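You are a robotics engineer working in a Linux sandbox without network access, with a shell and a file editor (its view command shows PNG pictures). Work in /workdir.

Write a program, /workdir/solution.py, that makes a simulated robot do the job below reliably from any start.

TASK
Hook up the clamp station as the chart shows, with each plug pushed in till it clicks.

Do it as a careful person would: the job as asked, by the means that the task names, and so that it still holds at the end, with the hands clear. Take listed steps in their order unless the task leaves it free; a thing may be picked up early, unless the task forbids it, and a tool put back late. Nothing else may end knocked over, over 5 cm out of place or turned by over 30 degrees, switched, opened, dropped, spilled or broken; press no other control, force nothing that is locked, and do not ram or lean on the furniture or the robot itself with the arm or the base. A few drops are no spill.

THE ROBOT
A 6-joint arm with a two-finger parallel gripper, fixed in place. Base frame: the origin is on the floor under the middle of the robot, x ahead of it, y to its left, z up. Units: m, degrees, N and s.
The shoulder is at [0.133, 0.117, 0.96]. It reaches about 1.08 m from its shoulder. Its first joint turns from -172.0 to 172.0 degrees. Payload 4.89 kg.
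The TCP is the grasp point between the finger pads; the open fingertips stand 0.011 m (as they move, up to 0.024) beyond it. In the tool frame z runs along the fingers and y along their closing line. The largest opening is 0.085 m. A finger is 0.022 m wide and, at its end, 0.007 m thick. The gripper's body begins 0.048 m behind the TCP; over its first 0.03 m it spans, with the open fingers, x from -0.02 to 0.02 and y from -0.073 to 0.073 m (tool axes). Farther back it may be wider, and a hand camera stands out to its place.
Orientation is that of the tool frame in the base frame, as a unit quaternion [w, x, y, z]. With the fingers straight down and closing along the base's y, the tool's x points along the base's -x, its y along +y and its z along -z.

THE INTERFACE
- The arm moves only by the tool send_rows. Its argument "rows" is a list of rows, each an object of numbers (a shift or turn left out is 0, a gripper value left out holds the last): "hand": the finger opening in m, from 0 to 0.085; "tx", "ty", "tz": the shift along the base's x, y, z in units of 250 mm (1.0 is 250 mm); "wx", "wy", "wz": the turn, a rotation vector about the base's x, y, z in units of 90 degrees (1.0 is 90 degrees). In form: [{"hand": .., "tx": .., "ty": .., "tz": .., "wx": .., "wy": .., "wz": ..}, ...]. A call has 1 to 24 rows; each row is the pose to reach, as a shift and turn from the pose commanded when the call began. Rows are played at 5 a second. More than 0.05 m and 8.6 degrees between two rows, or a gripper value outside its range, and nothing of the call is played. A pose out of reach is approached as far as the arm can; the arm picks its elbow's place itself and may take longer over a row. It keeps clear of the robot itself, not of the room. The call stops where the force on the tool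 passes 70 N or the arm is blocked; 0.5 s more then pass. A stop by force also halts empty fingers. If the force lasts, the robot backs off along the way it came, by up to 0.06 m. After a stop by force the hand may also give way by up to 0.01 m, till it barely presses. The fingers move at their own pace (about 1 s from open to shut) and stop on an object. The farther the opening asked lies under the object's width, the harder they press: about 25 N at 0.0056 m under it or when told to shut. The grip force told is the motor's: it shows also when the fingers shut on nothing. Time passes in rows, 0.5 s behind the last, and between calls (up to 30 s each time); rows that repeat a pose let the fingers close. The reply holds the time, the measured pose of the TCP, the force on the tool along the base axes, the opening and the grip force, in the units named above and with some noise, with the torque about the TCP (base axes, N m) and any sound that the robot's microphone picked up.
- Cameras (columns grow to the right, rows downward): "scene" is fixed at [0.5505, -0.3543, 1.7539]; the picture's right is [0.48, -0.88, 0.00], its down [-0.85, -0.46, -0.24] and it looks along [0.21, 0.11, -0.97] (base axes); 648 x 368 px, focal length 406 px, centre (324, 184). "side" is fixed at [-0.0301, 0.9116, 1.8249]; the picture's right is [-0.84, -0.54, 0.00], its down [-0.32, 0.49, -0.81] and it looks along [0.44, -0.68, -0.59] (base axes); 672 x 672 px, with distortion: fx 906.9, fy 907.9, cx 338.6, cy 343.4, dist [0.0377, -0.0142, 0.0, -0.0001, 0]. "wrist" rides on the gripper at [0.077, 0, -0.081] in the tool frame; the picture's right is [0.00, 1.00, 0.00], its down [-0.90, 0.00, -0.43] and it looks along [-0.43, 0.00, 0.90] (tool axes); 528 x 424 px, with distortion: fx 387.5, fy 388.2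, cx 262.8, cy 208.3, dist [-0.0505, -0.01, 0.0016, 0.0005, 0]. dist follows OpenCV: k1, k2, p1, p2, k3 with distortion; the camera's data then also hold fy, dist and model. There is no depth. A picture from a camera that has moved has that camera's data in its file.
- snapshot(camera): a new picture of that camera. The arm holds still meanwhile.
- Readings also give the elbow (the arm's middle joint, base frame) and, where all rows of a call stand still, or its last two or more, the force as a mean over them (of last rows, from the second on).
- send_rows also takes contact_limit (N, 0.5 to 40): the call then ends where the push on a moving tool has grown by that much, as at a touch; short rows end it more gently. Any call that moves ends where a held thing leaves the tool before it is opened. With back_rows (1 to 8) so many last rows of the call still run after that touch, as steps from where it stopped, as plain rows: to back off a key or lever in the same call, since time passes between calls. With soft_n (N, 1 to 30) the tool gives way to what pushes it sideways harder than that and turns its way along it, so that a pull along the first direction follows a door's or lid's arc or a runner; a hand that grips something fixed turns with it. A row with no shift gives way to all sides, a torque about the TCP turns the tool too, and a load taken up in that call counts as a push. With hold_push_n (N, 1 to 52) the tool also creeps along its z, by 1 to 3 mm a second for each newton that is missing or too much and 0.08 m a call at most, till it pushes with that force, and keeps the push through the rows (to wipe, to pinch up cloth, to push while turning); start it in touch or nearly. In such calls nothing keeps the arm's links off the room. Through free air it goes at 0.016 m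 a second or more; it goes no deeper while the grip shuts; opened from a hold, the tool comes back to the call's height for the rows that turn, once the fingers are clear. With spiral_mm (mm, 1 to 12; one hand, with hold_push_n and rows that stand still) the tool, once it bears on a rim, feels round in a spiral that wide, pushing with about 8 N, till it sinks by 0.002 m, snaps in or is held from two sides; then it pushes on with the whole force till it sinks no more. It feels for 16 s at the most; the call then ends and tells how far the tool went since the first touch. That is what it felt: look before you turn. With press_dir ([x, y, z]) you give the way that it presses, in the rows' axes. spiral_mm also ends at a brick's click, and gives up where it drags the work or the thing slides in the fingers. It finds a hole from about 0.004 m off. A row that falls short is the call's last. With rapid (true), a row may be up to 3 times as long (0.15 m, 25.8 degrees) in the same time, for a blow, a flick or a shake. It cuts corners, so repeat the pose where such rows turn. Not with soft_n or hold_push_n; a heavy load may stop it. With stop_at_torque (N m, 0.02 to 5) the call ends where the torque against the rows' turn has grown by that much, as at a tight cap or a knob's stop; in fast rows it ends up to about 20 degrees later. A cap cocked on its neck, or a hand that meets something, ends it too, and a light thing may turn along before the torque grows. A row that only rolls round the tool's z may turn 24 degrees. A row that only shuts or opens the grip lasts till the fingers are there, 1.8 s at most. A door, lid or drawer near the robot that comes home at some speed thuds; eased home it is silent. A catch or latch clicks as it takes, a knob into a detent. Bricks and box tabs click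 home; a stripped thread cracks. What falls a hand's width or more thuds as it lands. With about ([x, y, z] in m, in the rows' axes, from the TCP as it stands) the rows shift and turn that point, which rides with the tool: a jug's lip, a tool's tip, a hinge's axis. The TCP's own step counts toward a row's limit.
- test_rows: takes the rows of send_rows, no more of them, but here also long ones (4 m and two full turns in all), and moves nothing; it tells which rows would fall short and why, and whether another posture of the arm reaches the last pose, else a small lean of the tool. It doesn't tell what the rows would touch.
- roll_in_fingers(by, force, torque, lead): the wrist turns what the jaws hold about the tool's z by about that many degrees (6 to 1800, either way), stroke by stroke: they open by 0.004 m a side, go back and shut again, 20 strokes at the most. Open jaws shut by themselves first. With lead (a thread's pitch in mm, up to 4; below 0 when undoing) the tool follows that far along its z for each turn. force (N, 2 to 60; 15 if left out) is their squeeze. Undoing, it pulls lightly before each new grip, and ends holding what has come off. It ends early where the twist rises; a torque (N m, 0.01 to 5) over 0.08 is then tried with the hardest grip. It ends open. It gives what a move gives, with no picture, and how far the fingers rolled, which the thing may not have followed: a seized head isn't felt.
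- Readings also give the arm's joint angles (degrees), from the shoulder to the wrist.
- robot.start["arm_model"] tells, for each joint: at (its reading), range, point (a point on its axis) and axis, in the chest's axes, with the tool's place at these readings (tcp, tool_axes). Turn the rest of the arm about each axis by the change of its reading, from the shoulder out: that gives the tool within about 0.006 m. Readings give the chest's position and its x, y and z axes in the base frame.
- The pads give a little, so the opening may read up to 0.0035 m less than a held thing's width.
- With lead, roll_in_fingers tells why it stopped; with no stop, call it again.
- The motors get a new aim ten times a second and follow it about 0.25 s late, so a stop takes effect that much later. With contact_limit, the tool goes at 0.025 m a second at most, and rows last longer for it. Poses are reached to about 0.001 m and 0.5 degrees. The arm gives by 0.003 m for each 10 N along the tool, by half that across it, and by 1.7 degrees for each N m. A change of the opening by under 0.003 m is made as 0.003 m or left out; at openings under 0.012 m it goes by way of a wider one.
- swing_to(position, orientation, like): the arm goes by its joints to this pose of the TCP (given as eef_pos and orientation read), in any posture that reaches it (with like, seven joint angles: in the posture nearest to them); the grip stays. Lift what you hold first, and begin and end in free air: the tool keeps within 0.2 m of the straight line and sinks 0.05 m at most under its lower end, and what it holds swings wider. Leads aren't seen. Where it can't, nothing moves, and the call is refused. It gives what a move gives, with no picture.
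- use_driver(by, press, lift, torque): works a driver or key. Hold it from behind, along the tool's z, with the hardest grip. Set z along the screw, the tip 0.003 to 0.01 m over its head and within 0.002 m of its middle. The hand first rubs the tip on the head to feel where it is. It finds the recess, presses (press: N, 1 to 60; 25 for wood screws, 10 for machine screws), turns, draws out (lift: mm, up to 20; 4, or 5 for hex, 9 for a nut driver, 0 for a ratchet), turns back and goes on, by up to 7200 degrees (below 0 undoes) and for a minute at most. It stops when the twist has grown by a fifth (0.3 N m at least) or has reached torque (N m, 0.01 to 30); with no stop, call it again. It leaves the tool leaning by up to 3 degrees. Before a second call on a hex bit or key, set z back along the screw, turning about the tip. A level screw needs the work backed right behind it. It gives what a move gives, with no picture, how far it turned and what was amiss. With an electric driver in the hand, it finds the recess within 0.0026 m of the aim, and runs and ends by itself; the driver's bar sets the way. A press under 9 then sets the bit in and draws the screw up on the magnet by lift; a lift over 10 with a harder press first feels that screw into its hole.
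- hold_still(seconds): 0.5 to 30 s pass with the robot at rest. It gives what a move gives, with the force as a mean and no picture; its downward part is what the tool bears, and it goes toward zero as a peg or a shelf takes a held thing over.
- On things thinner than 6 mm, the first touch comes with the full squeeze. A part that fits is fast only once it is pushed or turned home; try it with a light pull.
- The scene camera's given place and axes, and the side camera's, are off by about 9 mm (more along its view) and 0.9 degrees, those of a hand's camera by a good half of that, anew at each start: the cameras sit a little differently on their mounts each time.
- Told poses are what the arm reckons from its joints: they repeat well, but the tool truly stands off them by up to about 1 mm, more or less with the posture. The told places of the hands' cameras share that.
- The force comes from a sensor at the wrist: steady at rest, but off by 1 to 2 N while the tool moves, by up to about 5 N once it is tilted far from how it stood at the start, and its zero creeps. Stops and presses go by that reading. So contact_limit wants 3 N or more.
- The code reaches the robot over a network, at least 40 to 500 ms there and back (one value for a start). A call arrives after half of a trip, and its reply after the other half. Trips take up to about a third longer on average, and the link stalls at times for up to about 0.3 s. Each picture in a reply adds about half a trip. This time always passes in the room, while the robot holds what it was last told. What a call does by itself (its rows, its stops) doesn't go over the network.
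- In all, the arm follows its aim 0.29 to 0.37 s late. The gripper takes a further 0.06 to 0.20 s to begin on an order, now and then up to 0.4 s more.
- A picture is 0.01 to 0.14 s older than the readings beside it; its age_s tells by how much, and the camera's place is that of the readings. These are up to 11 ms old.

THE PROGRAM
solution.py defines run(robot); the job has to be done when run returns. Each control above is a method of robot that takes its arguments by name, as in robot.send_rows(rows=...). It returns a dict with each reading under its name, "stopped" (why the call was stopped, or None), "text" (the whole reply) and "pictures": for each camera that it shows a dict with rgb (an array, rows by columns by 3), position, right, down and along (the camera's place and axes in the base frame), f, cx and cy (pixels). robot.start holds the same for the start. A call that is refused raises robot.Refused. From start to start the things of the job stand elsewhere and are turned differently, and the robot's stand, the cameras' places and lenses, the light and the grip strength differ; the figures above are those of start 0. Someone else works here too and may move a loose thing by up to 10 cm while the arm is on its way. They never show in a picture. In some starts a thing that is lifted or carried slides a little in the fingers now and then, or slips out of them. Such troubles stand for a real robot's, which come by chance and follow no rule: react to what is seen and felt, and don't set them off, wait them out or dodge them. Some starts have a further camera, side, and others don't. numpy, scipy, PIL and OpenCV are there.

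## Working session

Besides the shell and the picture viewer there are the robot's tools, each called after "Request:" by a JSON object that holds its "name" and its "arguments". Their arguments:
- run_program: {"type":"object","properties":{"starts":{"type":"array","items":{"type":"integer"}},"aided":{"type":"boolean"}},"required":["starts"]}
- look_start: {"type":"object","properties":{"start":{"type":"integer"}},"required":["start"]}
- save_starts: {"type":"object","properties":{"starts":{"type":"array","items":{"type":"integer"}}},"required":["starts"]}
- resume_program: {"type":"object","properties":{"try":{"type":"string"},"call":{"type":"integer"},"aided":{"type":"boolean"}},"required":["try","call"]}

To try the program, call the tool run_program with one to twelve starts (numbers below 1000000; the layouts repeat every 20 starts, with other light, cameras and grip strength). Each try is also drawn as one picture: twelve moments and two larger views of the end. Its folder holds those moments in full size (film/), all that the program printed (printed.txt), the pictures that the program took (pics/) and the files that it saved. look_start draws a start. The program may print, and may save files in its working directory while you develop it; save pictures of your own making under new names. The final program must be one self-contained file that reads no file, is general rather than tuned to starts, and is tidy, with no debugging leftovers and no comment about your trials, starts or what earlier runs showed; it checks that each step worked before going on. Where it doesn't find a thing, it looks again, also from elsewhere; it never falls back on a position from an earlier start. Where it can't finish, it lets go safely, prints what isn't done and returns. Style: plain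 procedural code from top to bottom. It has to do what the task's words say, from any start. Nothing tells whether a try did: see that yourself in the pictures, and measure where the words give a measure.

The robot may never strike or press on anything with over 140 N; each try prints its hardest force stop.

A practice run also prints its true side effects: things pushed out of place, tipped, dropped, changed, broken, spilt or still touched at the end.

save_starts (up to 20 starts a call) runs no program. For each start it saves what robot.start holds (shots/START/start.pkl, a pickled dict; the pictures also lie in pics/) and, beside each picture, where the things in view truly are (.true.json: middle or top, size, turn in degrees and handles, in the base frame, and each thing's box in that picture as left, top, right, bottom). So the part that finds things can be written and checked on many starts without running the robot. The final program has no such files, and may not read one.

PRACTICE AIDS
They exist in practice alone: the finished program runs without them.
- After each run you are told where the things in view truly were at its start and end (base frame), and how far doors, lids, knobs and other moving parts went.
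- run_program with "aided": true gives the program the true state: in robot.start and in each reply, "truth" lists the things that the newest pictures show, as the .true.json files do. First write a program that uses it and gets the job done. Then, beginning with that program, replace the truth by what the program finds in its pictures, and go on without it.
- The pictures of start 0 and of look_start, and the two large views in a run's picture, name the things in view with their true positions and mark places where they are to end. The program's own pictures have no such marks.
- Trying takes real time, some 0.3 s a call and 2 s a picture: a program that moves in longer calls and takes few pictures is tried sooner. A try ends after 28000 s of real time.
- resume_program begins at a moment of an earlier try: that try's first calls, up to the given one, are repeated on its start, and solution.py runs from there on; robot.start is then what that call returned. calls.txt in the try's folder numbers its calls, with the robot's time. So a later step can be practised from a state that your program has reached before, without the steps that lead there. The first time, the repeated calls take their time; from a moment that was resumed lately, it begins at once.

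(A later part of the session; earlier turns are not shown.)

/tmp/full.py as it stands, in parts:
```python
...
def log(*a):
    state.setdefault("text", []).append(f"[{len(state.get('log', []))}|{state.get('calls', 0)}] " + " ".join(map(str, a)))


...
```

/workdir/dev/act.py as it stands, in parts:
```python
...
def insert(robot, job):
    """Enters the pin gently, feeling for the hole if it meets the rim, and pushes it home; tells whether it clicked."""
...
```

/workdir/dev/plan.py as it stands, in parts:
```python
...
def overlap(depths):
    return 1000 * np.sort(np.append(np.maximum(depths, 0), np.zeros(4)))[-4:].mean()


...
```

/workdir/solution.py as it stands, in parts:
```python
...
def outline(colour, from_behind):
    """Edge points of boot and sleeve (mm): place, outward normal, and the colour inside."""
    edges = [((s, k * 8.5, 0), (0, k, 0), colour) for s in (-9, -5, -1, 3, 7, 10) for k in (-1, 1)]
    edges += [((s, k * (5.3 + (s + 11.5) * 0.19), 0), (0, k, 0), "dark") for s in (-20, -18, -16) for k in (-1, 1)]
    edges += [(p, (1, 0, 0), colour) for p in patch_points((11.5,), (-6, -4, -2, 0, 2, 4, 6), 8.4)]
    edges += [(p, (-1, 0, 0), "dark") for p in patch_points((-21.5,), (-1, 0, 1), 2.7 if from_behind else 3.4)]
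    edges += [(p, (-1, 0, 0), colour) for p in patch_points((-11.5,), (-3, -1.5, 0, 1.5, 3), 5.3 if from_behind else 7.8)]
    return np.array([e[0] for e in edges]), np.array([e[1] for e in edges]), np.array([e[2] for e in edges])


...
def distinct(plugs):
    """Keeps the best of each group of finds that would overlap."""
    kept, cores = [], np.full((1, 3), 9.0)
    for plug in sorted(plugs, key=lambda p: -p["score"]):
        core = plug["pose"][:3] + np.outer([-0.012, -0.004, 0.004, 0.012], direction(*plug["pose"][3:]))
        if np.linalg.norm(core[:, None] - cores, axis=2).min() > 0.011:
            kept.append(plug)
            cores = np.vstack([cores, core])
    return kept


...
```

View /workdir/v/a.png

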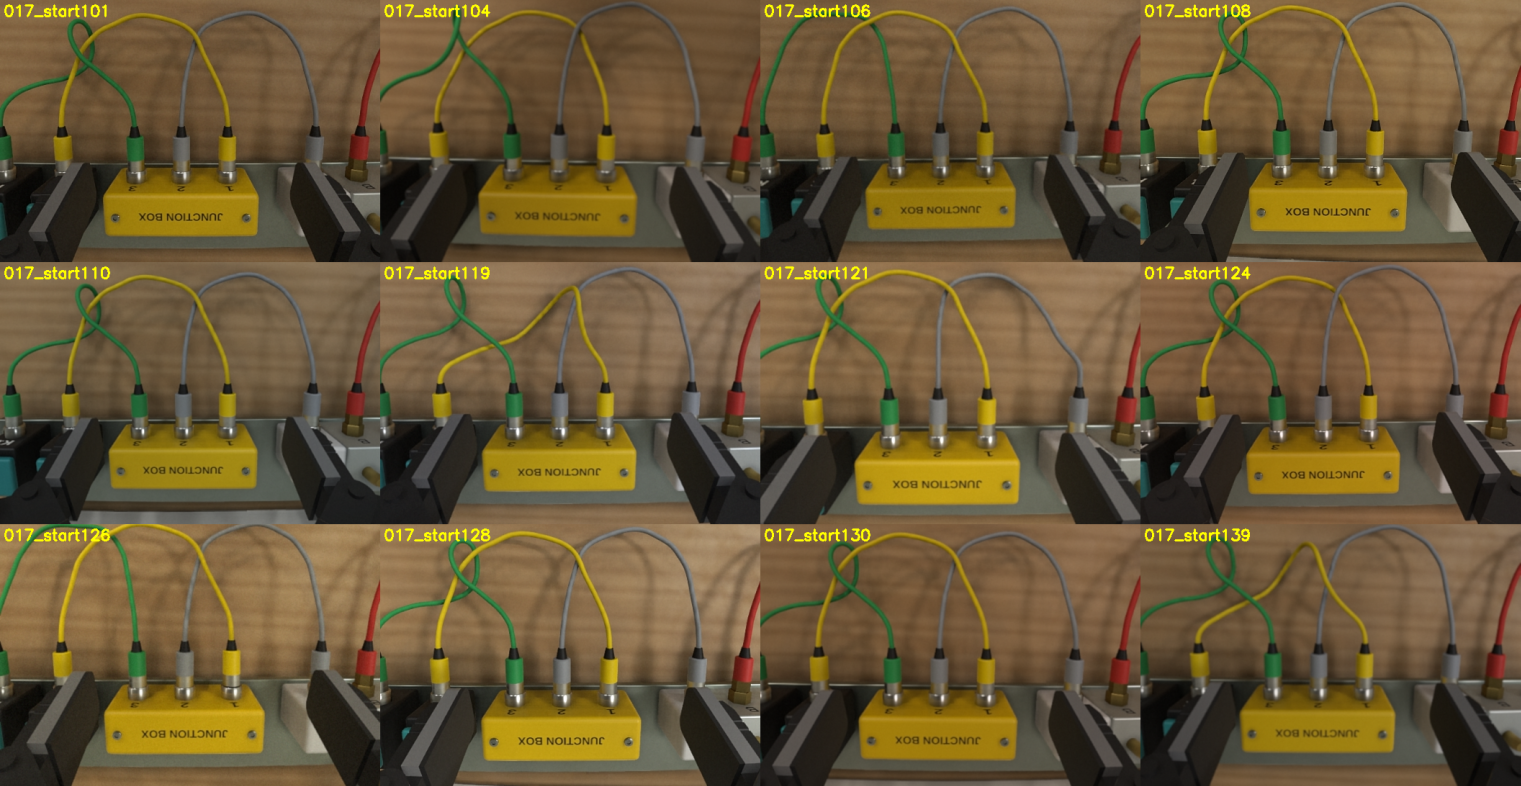

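```bash
cd /workdir; grep -A22 'VALVE COIL <- grey \[-79' runs/017_start124/log.txt | cut -c1-200; echo; grep -B12 -A8 'CHECK' runs/017_start104/log.txt | cut -c1-170; echo;  grep -A14 'VALVE COIL <- grey \[-44' runs/017_start121/log.txt | cut -c1-200
```

```text
[73|220] VALVE COIL <- grey [-79, 169, 9, 47, 0] {'cost': 1.94, 'total': 2.291, 'lean': 30.0, 'ahead': 0.0, 'gap': 0.034, 'side': -0.0}
[74|223]   hover sc 0.95 e 0.97 d [ 0.2  0.   0.  -0.3 -0.1] err None
[74|225]   down [-0.1  0.5  0. ] F[-1.8, 1.5, 1.5] gap 0.0343
[75|227]   grip F[-1.9, 1.6, 1.8] gap 0.0169 inhand None
[76|233]   slide 1.3 tilt -3.0 match 0.87 inhand None
[76|235]   push7 short 9.7 off [0.4 0.7] F[-2.7, 1.1, 0.5] gap 0.0169 stopped=stopped in row 9: the force on the tool changed by as much a
[76|236]   SPIRAL short -0.8 F[-3.2, 1.8, 0.0] gap 0.0169 the too=[0.0111, 0.0036, 0.0053] stopped=stopped in row 10: it sank and bears again, or is held from 
[76|237]   push26 short -0.8 off [3.9 5.7] F[-3.2, 1.3, 2.3] gap 0.0169 stopped=stopped in row 8: the force on the tool changed by as much a
[77|238]   done inhand None []
[81|249]   plug grey [-23, 132, 8, 26, 0] sc 1.22 cost 0.8 path 20 
[81|249] VALVE COIL <- grey [-23, 132, 8, 26, 0] {'cost': 0.8, 'total': 0.815, 'lean': 15.0, 'ahead': 0.0, 'gap': 0.028, 'side': -0.0}
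[82|252]   hover sc 0.94 e 0.99 d [-0.  -0.2  0.  -0.3  0.3] err None
[82|254]   down [-0.3 -0.4 -0.2] F[-1.0, 1.0, 1.2] gap 0.0283
[83|256]   grip F[-1.1, 0.5, 0.6] gap 0.0164 inhand None
[84|262]   slide -0.2 tilt 0.0 match 0.93 inhand None
[84|264]   push7 short 7.2 off [0.  0.9] F[-6.1, 0.1, 0.0] gap 0.0164
[84|265]   push26 short -1.0 off [0.2 1.2] F[-29.7, 2.8, 4.6] gap 0.0164 heard=snap
[85|266]   done inhand None []
[94|287]   plug yellow [-80, 69, 9, 11, 0] sc 1.25 cost 0.0 path 20 
[94|287]   plug yellow [-103, -76, 9, -25, 0] sc 1.25 cost 0.0 path 20 
[94|287] BOX 1 <- yellow [-80, 69, 9, 11, 0] {'cost': 0.0, 'total': 0.235, 'lean': 15.0, 'ahead': 0.0, 'gap': 0.034, 'side': -1.0}
[95|290]   hover sc 1.00 e 1.00 d [-0.2 -0.1  0.  -0.2  0.1] err None
[95|292]   down [ 0.  -0.3 -0.3] F[-1.1, 0.1, 0.6] gap 0.0335

[115|371]   SPIRAL short -0.8 F[-3.8, 0.3, 1.1] gap 0.0168 heard=snap the too=[0.0122, -0.0002, -0.0006] stopped=stopped in row 10: it sank and bears again, or is held fr
[116|372]   done inhand None []
[120|383]   seen CLAMP SHUT short -0.9 sc 0.92 e 0.61 [-22, 352, 51, 1, -1] None
[120|383]   seen CLAMP OPEN short -0.6 sc 0.99 e 0.92 [-22, 307, 52, 0, 1] None
[120|383]   seen VALVE A short -0.7 sc 0.99 e 0.91 [-22, 227, 52, 0, 0] None
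[120|383]   seen VALVE B short -0.3 sc 0.96 e 0.66 [-22, 181, 52, -1, -2] None
[124|391]   seen VALVE COIL short -0.8 sc 0.90 e 0.61 [-22, 134, 52, 0, 0] None
[124|391]   seen BOX 1 short -0.4 sc 0.95 e 0.89 [-22, 46, 52, 0, -1] None
[124|391]   seen BOX 2 short -0.4 sc 0.90 e 0.68 [-22, 0, 53, 0, 0] None
[128|399]   seen BOX 3 short -0.6 sc 0.95 e 0.67 [-22, -47, 52, 0, -3] None
[128|399]   seen SENSOR F1 short 0.8 sc 0.90 e 0.94 [-23, -119, 53, -3, -1] None
[128|399]   seen SENSOR K1 short 0.1 sc 0.94 e 0.57 [-23, -185, 53, -1, -2] None
[128|399] CHECK failed SENSOR F1
[132|407]   plug yellow [-23, -118, 52, -2, -1] sc 1.14 cost 0.0 path 20 
[132|407] SENSOR F1 <- yellow [-23, -118, 52, -2, -1] {'cost': 0.0, 'total': 0.0, 'lean': 15.0, 'ahead': 0.0, 'gap': 0.034, 'side': 0.0}
[133|410]   hover sc 1.00 e 1.00 d [ 0.4 -0.3  0.  -0.5  0.6] err None
[133|412]   down [0.1 0.4 0.3] F[0.3, 0.2, 0.1] gap 0.0344
[134|414]   grip F[-0.3, -0.1, 0.4] gap 0.0164 inhand None
[134|416]   push26 short -0.8 off [0.  0.9] F[-23.3, 5.5, 4.4] gap 0.0164
[135|417]   done inhand None []
[139|428]   seen CLAMP SHUT short -0.5 sc 0.92 e 0.65 [-22, 352, 52, 1, -1] None

[63|195] VALVE COIL <- grey [-44, 71, 8, 1, 0] {'cost': 0.0, 'total': 0.632, 'lean': 15.0, 'ahead': 0.0, 'gap': 0.034, 'side': -0.0}
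[64|198]   hover sc 0.99 e 0.99 d [ 0.1 -0.1  0.1  0.2  0.5] err None
[64|200]   down [ 0.2  0.1 -0.3] F[-0.6, -0.1, 0.8] gap 0.0336
[65|202]   grip F[-0.8, -0.2, 1.1] gap 0.0165 inhand None
[65|204]   bring [  7.3   0.6 -29. ] F[-0.2, -0.1, 0.0] gap 0.0 stopped=stopped in row 3: the held thing left the tool; the commande
[82|241] NO JOB grey
[94|265] DRAG grey -> False at [-236, 124, 13] to [-146, 149, 36] turn -29 cost 2.4
[95|269]   down [ 0.4 -0.4 -1.8] F[-0.2, 0.2, 2.1] gap 0.0165
[95|270]   no pinch F[-0.7, 0.0, 3.4] gap 0.0095
[100|283]   plug grey [-237, 147, 9, 105, 1] sc 1.19 cost 0.0 path 17 
[100|283] VALVE COIL <- grey [-237, 147, 9, 105, 1] {'cost': 0.0, 'total': 0.127, 'lean': 15.0, 'ahead': 0.0, 'gap': 0.034, 'side': 0.0}
[101|287]   hover sc 0.96 e 0.88 d [ 0.5  0.4 -0.  -0.6 -0.8] err None
[101|289]   down [ 0.3  0.4 -0. ] F[0.5, 0.4, 0.3] gap 0.0344
[102|291]   grip F[0.6, 0.0, 0.5] gap 0.0165 inhand None
[103|297]   slide 7.8 tilt -10.0 match 0.58 inhand None
```

```bash
cd /workdir; ls start0/pics pics v shots/0 shots/0/pics 2>/dev/null | head -50; ls runs/017_start110 runs/017_start110/film; cat shots/0/pics/*side*.true.json | head -c 1200
```

```text
pics:

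shots/0:
pics
start.pkl

shots/0/pics:
000_scene.json
000_scene.png
000_scene.true.json
000_side.json
000_side.png
000_side.true.json
000_wrist.json
000_wrist.png
000_wrist.true.json

start0/pics:
000_scene.json
000_scene.png
000_side.json
000_side.png
000_wrist.json
000_wrist.png

v:
a.png
b.png
m_scene_0.png
m_scene_12.png
m_side_0.png
m_side_12.png
m_side_18.png
m_side_6.png
m_wrist_0.png
m_wrist_18.png
m_wrist_9.png
runs/017_start110:
calls.txt
film
film.png
log.txt
pics
printed.txt
snaps.pkl
solution.py

runs/017_start110/film:
00_0s.png
01_25s.png
02_54s.png
03_93s.png
04_118s.png
05_147s.png
06_186s.png
07_233s.png
08_291s.png
09_401s.png
10_495s.png
11_595s.png
{"time_s": 0.0, "things": [{"name": "blue hose", "centre": [0.653, 0.159, 0.744], "corners": [[0.696, 0.09, 0.748], [0.734, 0.151, 0.748], [0.63, 0.213, 0.743], [0.597, 0.155, 0.743]], "top_z": 0.749, "box": [195, 473, 266, 543]}, {"name": "blue plug", "centre": [0.757, 0.137, 0.748], "size": [0.017, 0.017, 0.058], "yaw": -122.0, "tilt": 90, "foot_top_z": [0.74, 0.757], "box": [184, 464, 199, 489]}, {"name": "blue plug", "centre": [0.719, 0.076, 0.748], "size": [0.017, 0.017, 0.058], "yaw": -121.0, "tilt": 90, "foot_top_z": [0.74, 0.757], "box": [225, 452, 241, 476]}, {"name": "red hose", "centre": [0.615, -0.106, 0.744], "corners": [[0.575, -0.147, 0.743], [0.696, -0.12, 0.748], [0.676, -0.051, 0.748], [0.556, -0.108, 0.743]], "top_z": 0.749, "box": [298, 404, 379, 447]}, {"name": "red plug", "centre": [0.702, -0.043, 0.748], "size": [0.017, 0.017, 0.058], "yaw": -74.0, "tilt": 90, "foot_top_z": [0.74, 0.757], "box": [267, 422, 298, 435]}, {"name": "red plug", "centre": [0.722, -0.112, 0.748], "size": [0.017, 0.017, 0.058], "yaw": -73.0, "tilt": 90, "foot_top_z": [0.74, 0.757], "box": [280, 397, 311, 410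]}, {"name": "grey lead", "centre": [0.699, -0.199, 0.744], "corners": [[0.658
```

View /workdir/runs/017_start110/film.png

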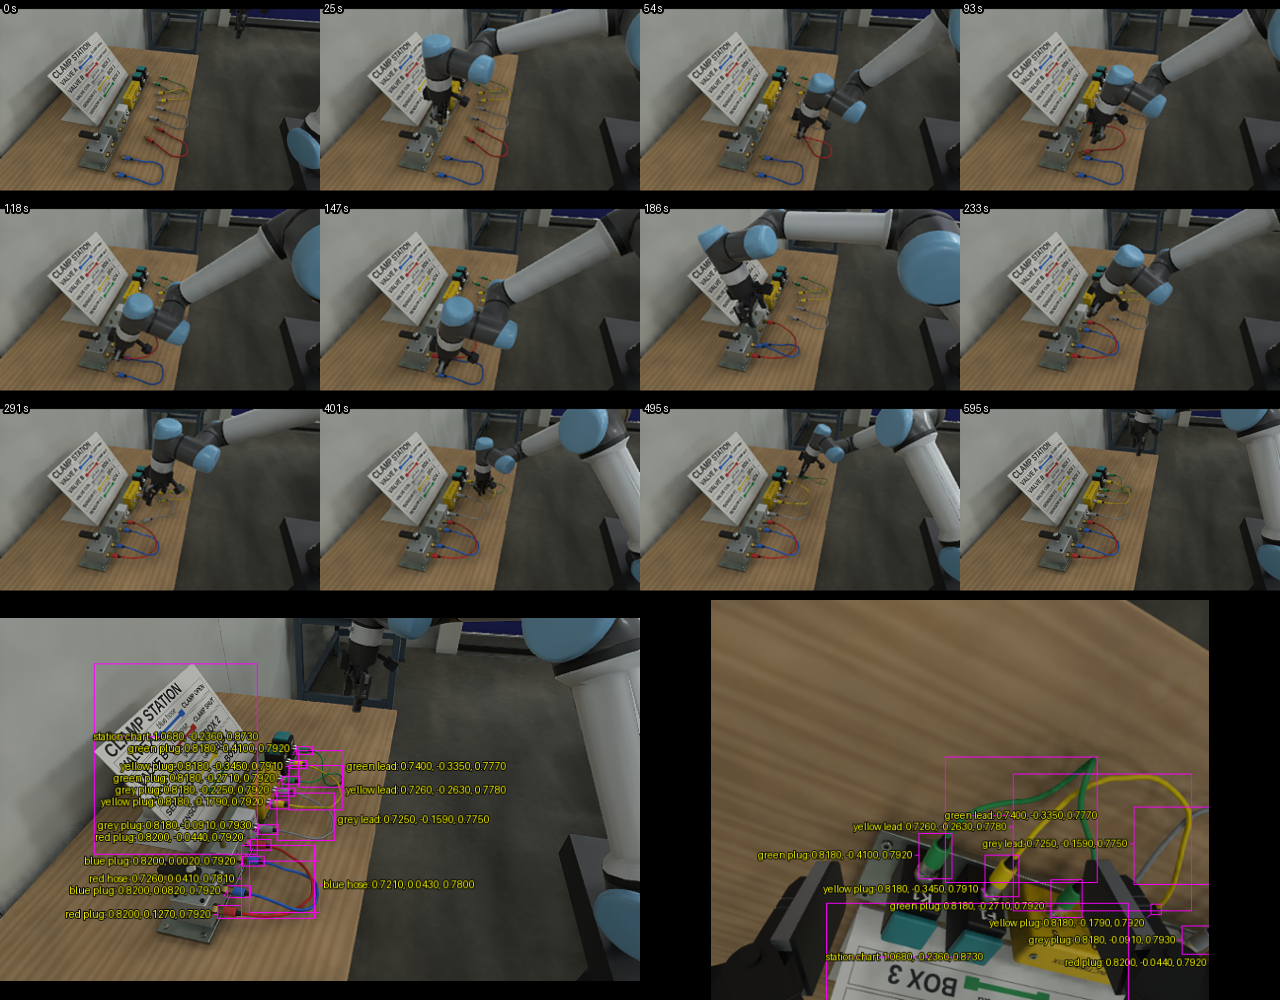

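```bash
cd /workdir; python -c "
import cv2,numpy as np
im=cv2.imread('runs/017_start110/film/00_0s.png'); print(im.shape)
s=im.shape[1]/320
src=np.float32([[47,62],[96,31],[132,76],[86,119]])*s-np.float32([0,9*s])
M=cv2.getPerspectiveTransform(src,np.float32([[30,30],[730,30],[730,530],[30,530]]))
cv2.imwrite('v/a.png',cv2.warpPerspective(im,M,(780,600),flags=cv2.INTER_CUBIC))"
```

```text
(400, 640, 3)
```

View /workdir/v/a.png

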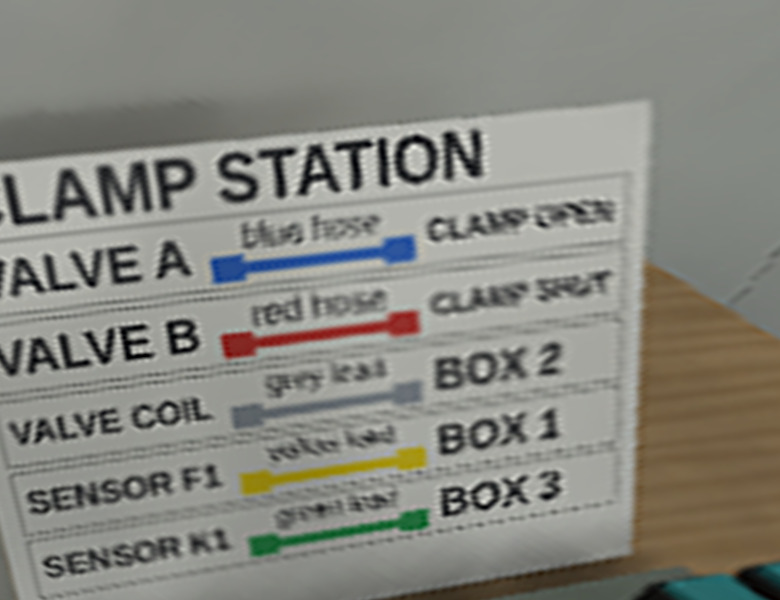

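```bash
cd /workdir; mkdir -p old/dev017; cp dev/base.py dev/plug.py dev/plan.py dev/act.py old/dev017/
cat > dev/base.py <<'EOF'
"""Hooks up the clamp station: five cables, ten plugs, each pushed into its socket till it clicks.

The hand camera first measures the station from its socket holes. Then, cable by cable, the plugs are looked for,
freed from whatever lies on them, gripped by the sleeve and pushed home. A last look at all ten sends any plug
that is not home round again.

Lengths are in m and angles in degrees unless said otherwise. Station coordinates start at the mouth of socket
BOX 2, with x into the sockets, y along their row and z up. A plug's pose is (x, y, z, yaw, pitch) of the middle
of its coloured sleeve, in the base frame.
"""
import cv2
import numpy as np
from scipy.optimize import least_squares
from scipy.spatial import cKDTree
from scipy.spatial.transform import Rotation

# The wiring chart, and each socket's place along the station's row.
CHART = {"red": ("VALVE B", "CLAMP SHUT"), "blue": ("VALVE A", "CLAMP OPEN"), "grey": ("VALVE COIL", "BOX 2"),
         "yellow": ("SENSOR F1", "BOX 1"), "green": ("SENSOR K1", "BOX 3")}
SOCKETS = {"CLAMP SHUT": 0.353, "CLAMP OPEN": 0.307, "VALVE A": 0.227, "VALVE B": 0.181, "VALVE COIL": 0.134,
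           "BOX 1": 0.046, "BOX 2": 0.0, "BOX 3": -0.046, "SENSOR F1": -0.120, "SENSOR K1": -0.185}
HOSE_SOCKETS = ("CLAMP SHUT", "CLAMP OPEN", "VALVE A", "VALVE B")
COLOURS = list(CHART)

PIN = {"red": 0.014, "blue": 0.014, "grey": 0.011, "yellow": 0.011, "green": 0.011}  # how deep a plug goes in
HOME = -0.0225  # station x of a plugged sleeve's middle
CABLE = 0.3  # a cable's length
LENS = np.array([0.077, 0, -0.081])  # the hand camera in the tool frame
WOOD = np.array([1.29, 1.0, 0.69])  # the bench's colour in white light
UP = np.array([0.0, 0.0, 1.0])
DOWN = np.diag([-1.0, 1.0, -1.0])  # the tool's attitude with the fingers straight down

# Views of the sockets: place along the row, distance, yaw and lean.
SURVEY = [(0, 0.24, 0, 25), (-0.12, 0.24, -35, 25), (-0.05, 0.24, 35, 20), (0, 0.24, 0, 5),
          (0.1, 0.22, 0, 40), (0.15, 0.24, -35, 20), (0.22, 0.24, 35, 25), (0.27, 0.24, 0, 5)]

# What is known so far: the last reply and the tool's pose in it (reply, p, R), the corrections of camera and fingers
# (gain, mount, offset), the station's pose (station), the filled sockets (plugged), where to look first for a loose
# plug (expected) and where the fingers failed to get down (missed).
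state = {}


# ---- Geometry and motion ----

def rot(axis, degrees):
    return Rotation.from_euler(axis, degrees, degrees=True).as_matrix()


def attitude(yaw, lean):
    """The tool's attitude with the fingers down, leaning forward and turned about the vertical."""
    return rot("z", yaw) @ rot("y", -lean) @ DOWN


def direction(yaw, pitch):
    yaw, pitch = np.broadcast_arrays(np.radians(yaw), np.radians(pitch))
    return np.stack([np.cos(yaw) * np.cos(pitch), np.sin(yaw) * np.cos(pitch), np.sin(pitch)], axis=-1)


def unit(v):
    return v / (np.linalg.norm(v, axis=-1, keepdims=True) + 1e-12)


def wrap(degrees):
    return (degrees + 180) % 360 - 180


def ramp(x, low, high):
    return np.clip((x - low) / (high - low), 0, 1)


def station_point(local, pose=None):
    pose = state["station"] if pose is None else pose
    return pose[:3] + np.asarray(local) @ rot("z", pose[3]).T


def station_local(points):
    return (points - state["station"][:3]) @ rot("z", state["station"][3])


def bench():
    """The height of the bench top."""
    return state["station"][2] - 0.052


def note(reply):
    """Keeps a reply and the pose of the finger pads in it."""
    w, x, y, z = reply["orientation"]
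    state["R"] = Rotation.from_quat([x, y, z, w]).as_matrix()
    state["p"] = reply["eef_pos"] + state["R"][:, 1] * state["offset"]
    state["reply"] = reply
    return reply


def row(shift, turn=(0, 0, 0), hand=None):
    """A row for send_rows from a shift and a rotation vector in radians."""
    values = [*(np.asarray(shift) / 0.25), *(np.asarray(turn) / (np.pi / 2))]
    out = dict(zip(("tx", "ty", "tz", "wx", "wy", "wz"), map(float, values)))
    if hand is not None:
        out["hand"] = float(hand)
    return out


def wrist_turn(p, R):
    """About how far the last joint stands from the middle of its range with the tool at this pose."""
    return wrap(np.degrees(np.arctan2(-R[0, 1], R[1, 1]) - np.arctan2(p[1], p[0])) + 15)


def move(robot, p, R=None, hand=None, step=0.04, **options):
    """Moves the TCP in a straight line; a wide turn goes the way round that the wrist allows."""
    R = state["R"] if R is None else R
    swing = wrist_turn(p, R) - wrist_turn(state["p"], state["R"])
    legs = [(p, R)]
    if abs(swing) > 120:
        legs.insert(0, ((p + state["p"]) / 2, rot("z", swing / 2) @ state["R"]))
    for place, attitude_there in legs:
        for _ in range(4):
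            shift = place - state["p"]
            turn = Rotation.from_matrix(attitude_there @ state["R"].T).as_rotvec()
            n = int(max(np.linalg.norm(shift) / step, np.degrees(np.linalg.norm(turn)) / 8)) + 1
            parts = [i / n for i in range(1, n + 1)] + [1.0]
            reply = note(robot.send_rows(rows=[row(shift * s, turn * s, hand) for s in parts[:24]], **options))
            if reply["stopped"]:
                return reply
            if len(parts) <= 24:
                break
    return reply


# ---- The hand camera ----

def make_view(picture, gap):
    """A picture with its colour cast taken out by the bench's wood, and with its camera's and the tool's data."""
    rgb = picture["rgb"].astype(np.float32) + 1
    hue, sat, _ = cv2.split(cv2.cvtColor(cv2.blur(rgb, (5, 5)) / 256, cv2.COLOR_RGB2HSV))
    wood = (hue > 22) & (hue < 40) & (sat > 0.33) & (sat < 0.62)
    if wood.mean() > 0.1:
        state["gain"] = WOOD * 105 / np.median(rgb[wood], axis=0)
    axes = np.column_stack([picture[key] for key in ("right", "down", "along")])
    return {"rgb": rgb * state.get("gain", np.ones(3)).astype(np.float32),
            "C": np.array(picture["position"], float), "R": Rotation.from_matrix(axes).as_matrix(),
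            "K": np.array([[picture["f"], 0, picture["cx"]], [0, picture["fy"], picture["cy"]], [0, 0, 1]]),
            "dist": np.array(picture["dist"], float), "gap": gap, "tcp": state["p"], "tool": state["R"]}


def look(robot):
    reply = robot.snapshot(camera="wrist")
    state.setdefault("log", []).append(dict(reply, p=state["p"], R=state["R"], gap=state["reply"]["finger_gap"], tag=state.get("tag"), extra=state.get("extra"), time=state["reply"]["time"]))  # DEV
    return make_view(reply["pictures"]["wrist"], state["reply"]["finger_gap"])


def camera(view, mount=None):
    """The camera's place and axes, corrected for how it sits on its mount."""
    mount = state["mount"] if mount is None else mount
    return view["C"] + view["R"] @ mount[:3], view["R"] @ Rotation.from_rotvec(mount[3:]).as_matrix()


def project(view, points, mount=None):
    C, R = camera(view, mount)
    q = (points - C) @ R
    depth = np.maximum(q[..., 2], 0.01)
    x, y = np.clip(q[..., 0] / depth, -1.3, 1.3), np.clip(q[..., 1] / depth, -1.3, 1.3)
    k1, k2, p1, p2, k3 = view["dist"]
    r2 = x * x + y * y
    radial = 1 + r2 * (k1 + r2 * (k2 + r2 * k3))
    u = x * radial + 2 * p1 * x * y + p2 * (r2 + 2 * x * x)
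    v = y * radial + 2 * p2 * x * y + p1 * (r2 + 2 * y * y)
    K = view["K"]
    return np.stack([K[0, 0] * u + K[0, 2], K[1, 1] * v + K[1, 2]], axis=-1)


def ray(view, pixel):
    flat = cv2.undistortPoints(np.asarray(pixel, float).reshape(1, 1, 2), view["K"], view["dist"])[0, 0]
    return unit(camera(view)[1] @ [*flat, 1])


def intersect(views, pixels):
    """The point nearest to the rays through these pixels."""
    A, b = np.zeros((3, 3)), np.zeros(3)
    for view, pixel in zip(views, pixels):
        across = np.eye(3) - np.outer(ray(view, pixel), ray(view, pixel))
        A, b = A + across, b + across @ camera(view)[0]
    return np.linalg.lstsq(A, b, rcond=None)[0]


def sample(image, pixels):
    """The image's values at an array of pixels of any shape; zero outside the image."""
    count, width = pixels.size // 2, 128
    table = np.zeros((count // width + 1, width, 2), np.float32)
    table.reshape(-1, 2)[:count] = pixels.reshape(-1, 2)
    values = cv2.remap(image, table, None, cv2.INTER_LINEAR).reshape(-1, *image.shape[2:])
    return values[:count].reshape(pixels.shape[:-1] + image.shape[2:])


def aim(target, distance, yaw, lean):
    """The tool's pose that puts a point in the middle of the picture."""
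    R = attitude(yaw, lean)
    sight = attitude(yaw, lean + 25.7)[:, 2]
    return target - sight * distance - R @ LENS, R


# ---- Measuring the station ----

def junction_box(view):
    """The middle of the largest broad yellow patch."""
    hue, sat, val = cv2.split(cv2.cvtColor(cv2.GaussianBlur(view["rgb"], (0, 0), 1.0) / 256, cv2.COLOR_RGB2HSV))
    mask = ((hue > 41) & (hue < 62) & (sat > 0.68) & (val > 0.15)).astype(np.uint8)
    mask = cv2.morphologyEx(mask, cv2.MORPH_CLOSE, np.ones((5, 5), np.uint8))
    mask = cv2.morphologyEx(mask, cv2.MORPH_OPEN, cv2.getStructuringElement(cv2.MORPH_ELLIPSE, (17, 17)))
    count, _, stats, centres = cv2.connectedComponentsWithStats(mask)
    return centres[1 + np.argmax(stats[1:, cv2.CC_STAT_AREA])] if count > 1 else None


def sight_box(robot, y):
    """Looks down on the bench and then slantwise at the yellow junction box; gives the box's place."""
    move(robot, np.array([0.6, y, 1.25]), attitude(0, 0), hand=0.085)
    above = look(robot)
    first = junction_box(above)
    if first is None:
        return None
    sight = ray(above, first)
    rough = above["C"] + sight * (0.8 - above["C"][2]) / sight[2]
    move(robot, *aim(rough - [0, 0.04, 0], 0.36, 0, 30))
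    slanted = look(robot)
    second = junction_box(slanted)
    return None if second is None else intersect([above, slanted], [first, second])


def find_hole(view, name):
    """The pixel of a socket's hole: a dark disc in a bright ring, near where the station's pose puts it."""
    pitch, half_ring, half_patch = 0.00025, 30, 78
    radius = (0.0034 if name in HOSE_SOCKETS else 0.0045) / pitch
    a, b = np.meshgrid(*[np.arange(-half_patch, half_patch + 1) * pitch] * 2)
    pixels = project(view, station_point(np.stack([np.zeros_like(a), SOCKETS[name] + a, b], axis=-1)))
    u, v = pixels[half_patch, half_patch]
    if not (20 < u < 508 and 20 < v < 275):
        return None
    patch = np.log(sample(view["rgb"][..., 0].copy(), pixels) + 8)
    x, y = np.meshgrid(*[np.arange(-half_ring, half_ring + 1)] * 2)
    r, sector = np.hypot(x, y), (np.arctan2(y, x) // (np.pi / 4)) % 8

    def mean(region):
        return cv2.matchTemplate(patch, (region / region.sum()).astype(np.float32), cv2.TM_CCORR)

    ring, disc = (r > radius + 1) & (r < radius + 9), r < radius - 1
    steps = np.array([mean(ring & (sector == i)) - mean(disc & (sector == i)) for i in range(8)])
    i, j = np.unravel_index(np.argmax(steps.min(axis=0) + 0.3 * steps.mean(axis=0)), steps.shape[1:])
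    if steps[:, i, j].min() < 0.2:
        return None
    spokes = direction(np.arange(0, 360, 15), 0)[:, :2]
    radii = np.arange(radius - 6, radius + 6, 0.25)
    centre = np.array([j, i], float) + half_ring
    for _ in range(3):
        profile = sample(patch, centre + spokes[:, None] * radii[:, None])
        rise = np.maximum(np.diff(profile, axis=1), 0) ** 2 + 1e-12
        edge = rise @ radii[1:] / rise.sum(axis=1)
        centre += spokes.T @ edge * 2 / len(spokes)
    return sample(pixels.astype(np.float32), centre).astype(float)


def adjust(sightings, guess):
    """Fits the camera's mount and the station's pose to the sighted holes; gives each one's error in pixels."""
    def residuals(x):
        errors = [project(view, station_point([0, SOCKETS[name], 0], x[6:]), x[:6]) - pixel
                  for view, name, pixel in sightings]
        prior = [x[:3] / 0.005, x[3:6] / 0.01, (x[6:] - guess) / [0.02, 0.02, 0.02, 5]]
        return np.concatenate(errors + prior)

    start = np.concatenate([state["mount"], state["station"]])
    fit = least_squares(residuals, start, loss="soft_l1", x_scale=[0.001] * 9 + [0.1])
    state["mount"], state["station"] = fit.x[:6], fit.x[6:]
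    return np.linalg.norm(fit.fun[:2 * len(sightings)].reshape(-1, 2), axis=1)


def finger_offset(view):
    """How far along the closing line the finger pads are seen to stand from the told TCP."""
    across, along = np.arange(-240, 241) * 0.0001, np.arange(12)[:, None] * 0.002
    pads = view["tcp"] + np.stack(np.broadcast_arrays(0.011, across, along), axis=-1) @ view["tool"].T
    profile = sample(np.log(cv2.GaussianBlur(view["rgb"], (0, 0), 0.8) + 12), project(view, pads))
    edges = np.sqrt(np.linalg.norm(profile[:, 4:] - profile[:, :-4], axis=2))
    symmetry = sum(np.convolve(line, line, "same") for line in edges - edges.mean(axis=1, keepdims=True))
    middle, reach = len(symmetry) // 2, 70
    return (np.argmax(symmetry[middle - reach:middle + reach + 1]) - reach) * 0.00005


def survey(robot):
    """Measures the station's pose and the camera's mount from the socket holes; tells whether they fit."""
    for y in (-0.17, 0.08, -0.4, 0.3):
        state["mount"] = np.zeros(6)
        box = sight_box(robot, y)
        if box is None or not 0.7 < box[2] < 0.9:
            continue
        guess = np.array([box[0] - 0.041, box[1], box[2] + 0.003, 0])
        state["station"], views, sightings = guess.copy(), [], []
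        for along, distance, yaw, lean in SURVEY:
            move(robot, *aim(station_point([0, along, 0]), distance, yaw, lean), hand=0.025)
            views.append(look(robot))
            holes = {name: find_hole(views[-1], name) for name in SOCKETS}
            sightings += [(views[-1], name, pixel) for name, pixel in holes.items() if pixel is not None]
            errors = adjust(sightings, guess)
        log("survey", len(errors), np.median(errors).round(2), errors.max().round(2), state["mount"].round(4), state["station"].round(4))  # DEV
        if np.sum(errors < 0.8) >= max(20, 0.7 * len(errors)):
            state["offset"] = np.median([finger_offset(view) for view in views])
            log("offset", np.round([finger_offset(view) * 1000 for view in views], 2))  # DEV
            return True
    return False
EOF
cat > dev/plug.py <<'EOF'


# ---- Finding plugs ----

def colour_maps(view):
    """Per pixel, from 0 to 1: each cable's colour, a boot's dark, whether the fingers leave it in sight ("seen")
    and whether no cable of another colour hides it either ("open red" and so on)."""
    if "maps" not in view:
        r, g, b = cv2.split(cv2.GaussianBlur(view["rgb"], (0, 0), 0.7) + 5)
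        x, y = np.log(r / g), np.log(b / g)
        rows, columns = np.indices(g.shape)
        seen = (rows < 240 + view["gap"] * 400) | (abs(columns - 263) < view["gap"] * 1600 - 32)
        neutral = ramp(y - x, -0.42, -0.2) * ramp(x - y, -0.35, -0.2) * ramp(-abs(y), -0.3, -0.18)
        maps = {"blue": ramp(y - x, 0.25, 0.55) * ramp(y, 0.05, 0.2),
                "red": ramp(x, 0.48, 0.78),
                "yellow": ramp(-y, 0.8, 1.08) * ramp(-abs(x - 0.18), -0.3, -0.2),
                "green": ramp(-x, 0.1, 0.45) * ramp(-y, 0.1, 0.3),
                "grey": neutral * ramp(g, 45, 68),
                "dark": ramp(-np.maximum(np.maximum(r, g), b), -78, -52),
                "seen": seen.astype(np.float32)}
        for colour in COLOURS:
            cover = np.max([maps[c] for c in COLOURS if c not in (colour, "grey")], axis=0)
            maps["open " + colour] = maps["seen"] * (1 - cv2.dilate(cover, np.ones((3, 3))) * (1 - maps[colour]))
        view["maps"] = maps
    return view["maps"]


def on_plug(view, centre, axis, local):
    """The pixels of points given in mm along a plug, across it and toward the camera."""
    centre, axis = centre[..., None, :], axis[..., None, :]
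    side = unit(np.cross(axis, camera(view)[0] - centre))
    facing = np.cross(side, axis)
    return project(view, centre + (local[:, :1] * axis + local[:, 1:2] * side + local[:, 2:] * facing) / 1000)


def patch_points(along, across, radius):
    return [(s, t, np.sqrt(max(radius ** 2 - t ** 2, 0))) for s in along for t in across]


def plug_score(views, colour, centre, axis):
    """How well (0 to 1) the views show a coloured sleeve, a dark boot and a cable at each of these poses."""
    tests = [(patch_points((-9.5, -3, 3, 9.5), (-6.5, 0, 6.5), 8.5), colour, 1, 3),
             (patch_points((-8, 0, 8), (-11, 11), 0), colour, 0, 1.5),
             (patch_points((15, 19), (-5, 0, 5), 8), colour, 0, 0.3 if colour == "grey" else 1),
             (patch_points((-19.5, -17, -14.5), (-2, 2), 4.5), "dark", 1, 2.5),
             (patch_points((-20, -17), (-8.5, 8.5), 0), "dark", 0, 0.5),
             (patch_points((-25, -29), (0,), 2.5), colour, 1, 1)]
    total, weight = 0, 0
    for view in views:
        maps = colour_maps(view)
        for local, name, wanted, share in tests:
            pixels = on_plug(view, centre, axis, np.array(local))
            seen = sample(maps["open " + colour], pixels)
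            agreement = 1 - abs(sample(maps[name], pixels) - wanted)
            total += share * (seen * agreement + 0.1 * (1 - seen)).mean(axis=-1)
            weight += share * (seen + 0.2 * (1 - seen)).mean(axis=-1)
    return total / weight


def pose_score(views, colour, poses):
    return plug_score(views, colour, poses[..., :3], direction(poses[..., 3], poses[..., 4]))


def climb(views, colour, pose, spread, floor):
    """Improves a plug's pose by rounds of sampling that narrow down on the best scores above a floor."""
    random, spread = np.random.default_rng(0), np.array(spread, float)
    for _ in range(6):
        poses = pose + spread * random.standard_normal((150, 5))
        scores = pose_score(views, colour, poses) - np.maximum(floor - poses[:, 2], 0) * 20
        elite = poses[np.argsort(-scores)[:12]]
        pose, spread = elite.mean(axis=0), 0.35 * spread + 0.65 * elite.std(axis=0)
    return pose


def outline(colour, from_behind):
    """Edge points of boot and sleeve (mm): place, outward normal, and the colour inside."""
    boot_end, sleeve_end = (2.7, 5.3) if from_behind else (3.4, 7.8)
    edges = [((s, k * 8.5, 0), (0, k, 0), colour) for s in (-9, -5, -1, 3, 7, 10) for k in (-1, 1)]
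    edges += [((s, k * (5.3 + (s + 11.5) * 0.19), 0), (0, k, 0), "dark") for s in (-20, -18, -16) for k in (-1, 1)]
    edges += [(p, (1, 0, 0), colour) for p in patch_points((11.5,), (-6, -4, -2, 0, 2, 4, 6), 8.4)]
    edges += [(p, (-1, 0, 0), "dark") for p in patch_points((-21.5,), (-1, 0, 1), boot_end)]
    edges += [(p, (-1, 0, 0), colour) for p in patch_points((-11.5,), (-3, -1.5, 0, 1.5, 3), sleeve_end)]
    return [np.array(column) for column in zip(*edges)]


def find_edges(view, colour, pose, reach):
    """Looks for a plug's edges within about so many pixels of its outline; says how far each can be trusted."""
    centre, axis, maps = pose[:3], direction(*pose[3:]), colour_maps(view)
    local, outward, inside = outline(colour, axis @ (camera(view)[0] - centre) < 0)
    pixels = on_plug(view, centre, axis, local)
    normal = unit(on_plug(view, centre, axis, local + outward) - pixels)
    offsets, each = np.arange(-4.5, 4.51, 0.25), np.arange(len(local))
    lines, normals = pixels[:, None] + normal[:, None] * offsets[:, None], normal[:, None]
    step = np.linalg.norm(sample(view["rgb"], lines + normals / 2) - sample(view["rgb"], lines - normals / 2), axis=-1)
    inner = lines - 2.5 * normals
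    right = np.where(inside[:, None] == "dark", sample(maps["dark"], inner), sample(maps[colour], inner))
    peak = np.argmax(step * (0.1 + right) * np.exp(-(offsets / reach) ** 2 / 2), axis=1)
    near = abs(np.arange(len(offsets)) - peak[:, None]) <= 6
    weights = near * np.maximum(step - 0.6 * step[each, peak, None], 0) + 1e-9
    place = pixels + normal * (weights @ offsets / weights.sum(axis=1))[:, None]
    trust = ramp(step[each, peak], 2, 8) * ramp(right[each, peak], 0, 0.5) * sample(maps["open " + colour], pixels)
    return local, normal, place, trust


def fit_edges(views, colour, start, slack):
    """Refines a plug's pose on its edges, within about the slack; also gives the share of the edges that agree."""
    def residuals(x, found):
        errors = [((on_plug(view, x[:3], direction(*x[3:]), local) - place) * normal).sum(axis=1) * trust
                  for view, (local, normal, place, trust) in zip(views, found)]
        return np.concatenate(errors + [(x - start) / slack * 0.5])

    pose = start
    for reach in (4.0, 2.0, 1.5):
        found = [find_edges(view, colour, pose, reach) for view in views]
        fit = least_squares(residuals, pose, args=(found,), loss="cauchy", f_scale=0.5,
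                            x_scale=[0.001, 0.001, 0.001, 1, 1], max_nfev=12)
        pose = fit.x
    trust = np.concatenate([edges[3] for edges in found])
    return pose, np.mean((abs(fit.fun[:-5]) < 0.8) * trust)


def grid(middle, half, heights, pitch):
    x, y = (np.arange(-h, h, pitch) for h in half)
    return np.stack(np.meshgrid(middle[0] + x, middle[1] + y, heights, indexing="ij"), axis=-1).reshape(-1, 3)


def thickness(views, colour, points):
    """How fully (0 to 1) the views show a colour a sleeve's width round each point."""
    shown = seen = 0
    for view in views:
        maps, pixels = colour_maps(view), project(view, points)
        blur = 0.004 * view["K"][0, 0] / np.linalg.norm(camera(view)[0] - points.mean(axis=0))
        shown += sample(cv2.GaussianBlur(maps[colour] * maps["seen"], (0, 0), blur), pixels)
        seen += sample(cv2.GaussianBlur(maps["open " + colour], (0, 0), blur), pixels)
    return shown / np.maximum(seen, 0.6 * len(views) + 0.1)


def find_plugs(views, colour, points, spots):
    """Fits a plug to so many of the thickest spots of a colour among the points; gives the best three at most."""
    floor = points[:, 2].min()
    raised = points[:, 2].max() > floor
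    pitches = (-30, 0, 25) if raised else (0,)
    turns = np.tile([(yaw, pitch) for yaw in range(-180, 180, 15) for pitch in pitches], (3, 1))
    shifts = np.repeat([-0.005, 0, 0.005], len(turns) // 3)[:, None] * direction(*turns.T)
    thick, plugs = thickness(views, colour, points), []
    keep = (thick > 0.6) & (station_local(points)[:, 0] < -0.004)
    for _ in range(spots):
        points, thick = points[keep], thick[keep]
        if not len(points):
            break
        spot = points[np.argmax(thick)]
        keep = np.linalg.norm((points - spot) * [1, 1, 0.5], axis=1) > 0.011
        poses = np.column_stack([spot + shifts, turns])
        scores = pose_score(views, colour, poses)
        if scores.max() >= 0.6:
            pose = climb(views, colour, poses[np.argmax(scores)], [0.002, 0.002, 0.003 * raised, 8, 12 * raised], floor)
            plugs.append({"colour": colour, "pose": pose, "score": pose_score(views, colour, pose)})
    return distinct([plug for plug in plugs if plug["score"] > 0.72])[:3]


def distinct(plugs):
    """Keeps the best of each group of finds that would overlap."""
    kept, cores = [], np.zeros((0, 3))
    for plug in sorted(plugs, key=lambda p: -p["score"]):
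        core = plug["pose"][:3] + np.outer([-0.012, -0.004, 0.004, 0.012], direction(*plug["pose"][3:]))
        if np.all(np.linalg.norm(core[:, None] - cores, axis=2) > 0.011):
            kept.append(plug)
            cores = np.vstack([cores, core])
    return kept


def ridge(view, held, lean, changes):
    """The colour changes along the top line of a held plug, for each slide and tilt in the fingers given."""
    R, angle = view["tool"], np.radians(lean - changes[:, 1])
    centre = view["tcp"] + R @ held + np.outer(changes[:, 0], R[:, 2])
    axis = np.column_stack([-np.cos(angle), np.zeros_like(angle), np.sin(angle)]) @ R.T
    corners = np.array([(-27, 2.7), (-21.5, 2.7), (-21.4, 3.4), (-11.5, 5.3), (-11.4, 8.5), (11.5, 8.5), (17, 8)])
    along, up = (np.interp(np.arange(91), [0, 10, 12, 32, 44, 82, 90], column) / 1000 for column in corners.T)
    line = centre[:, None] + along[:, None] * axis[:, None] + up[:, None] * np.cross(axis, R[:, 1])[:, None]
    image = np.log(cv2.GaussianBlur(view["rgb"], (0, 0), 1.2) + 12)
    profile = sum(sample(image, project(view, line + R[:, 1] * side)) for side in (-0.001, 0, 0.001)) / 3
    change = np.tanh((profile[:, 2:] - profile[:, :-2]) / 0.15)
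    return unit(change.reshape(len(change), -1))
EOF
cat dev/t9.py; head -5 runs/017_start121/calls.txt | cut -c1-300; grep -n 'left the tool' runs/017_start121/calls.txt | cut -c1-300
```

```text
from off import *
np.set_printoptions(suppress=True,precision=1,linewidth=200)
run,i,c=sys.argv[1].split(':'); L=load(run); i=int(i)
im=show_scan(L,i,c); cv2.imwrite('/workdir/v/a.png',cv2.resize(im,None,fx=.7,fy=.7,interpolation=cv2.INTER_AREA))
for p in state['study']['plugs']:
    if 'own' not in p: print(p['colour'],loc(p['pose']),round(p['score'],2)); continue
    g=rate_grasp(p); tcp,R=grasp_pose(p['pose'],g['lean'],g['ahead'])
    print(loc(p['pose']),{k:round(g[k],3) for k in ('cost','lean','ahead','gap')},'awk',awkward(tcp,R))
    for name,P in [('own',p['own']),('others',p['others'])]:
        T=obstacles(P); T=T[T[:,3]<3]
        cl=np.array([clash(t[None].repeat(4,0),tcp,R,g['gap']) for t in around(T,p['pose'],0.08)]); A=around(T,p['pose'],0.08)
        print(' ',name,round(clash(T,tcp,R,g['gap']),1),'hooks',round(hooks(T[:,:3],p['pose'],R),1),[loc(a[:3]) for a in A[np.argsort(-cl)[:3]]])
1 2.1 s send_rows
2 2.2 s snapshot
3 4.7 s send_rows
4 4.9 s snapshot
5 6.4 s send_rows
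```

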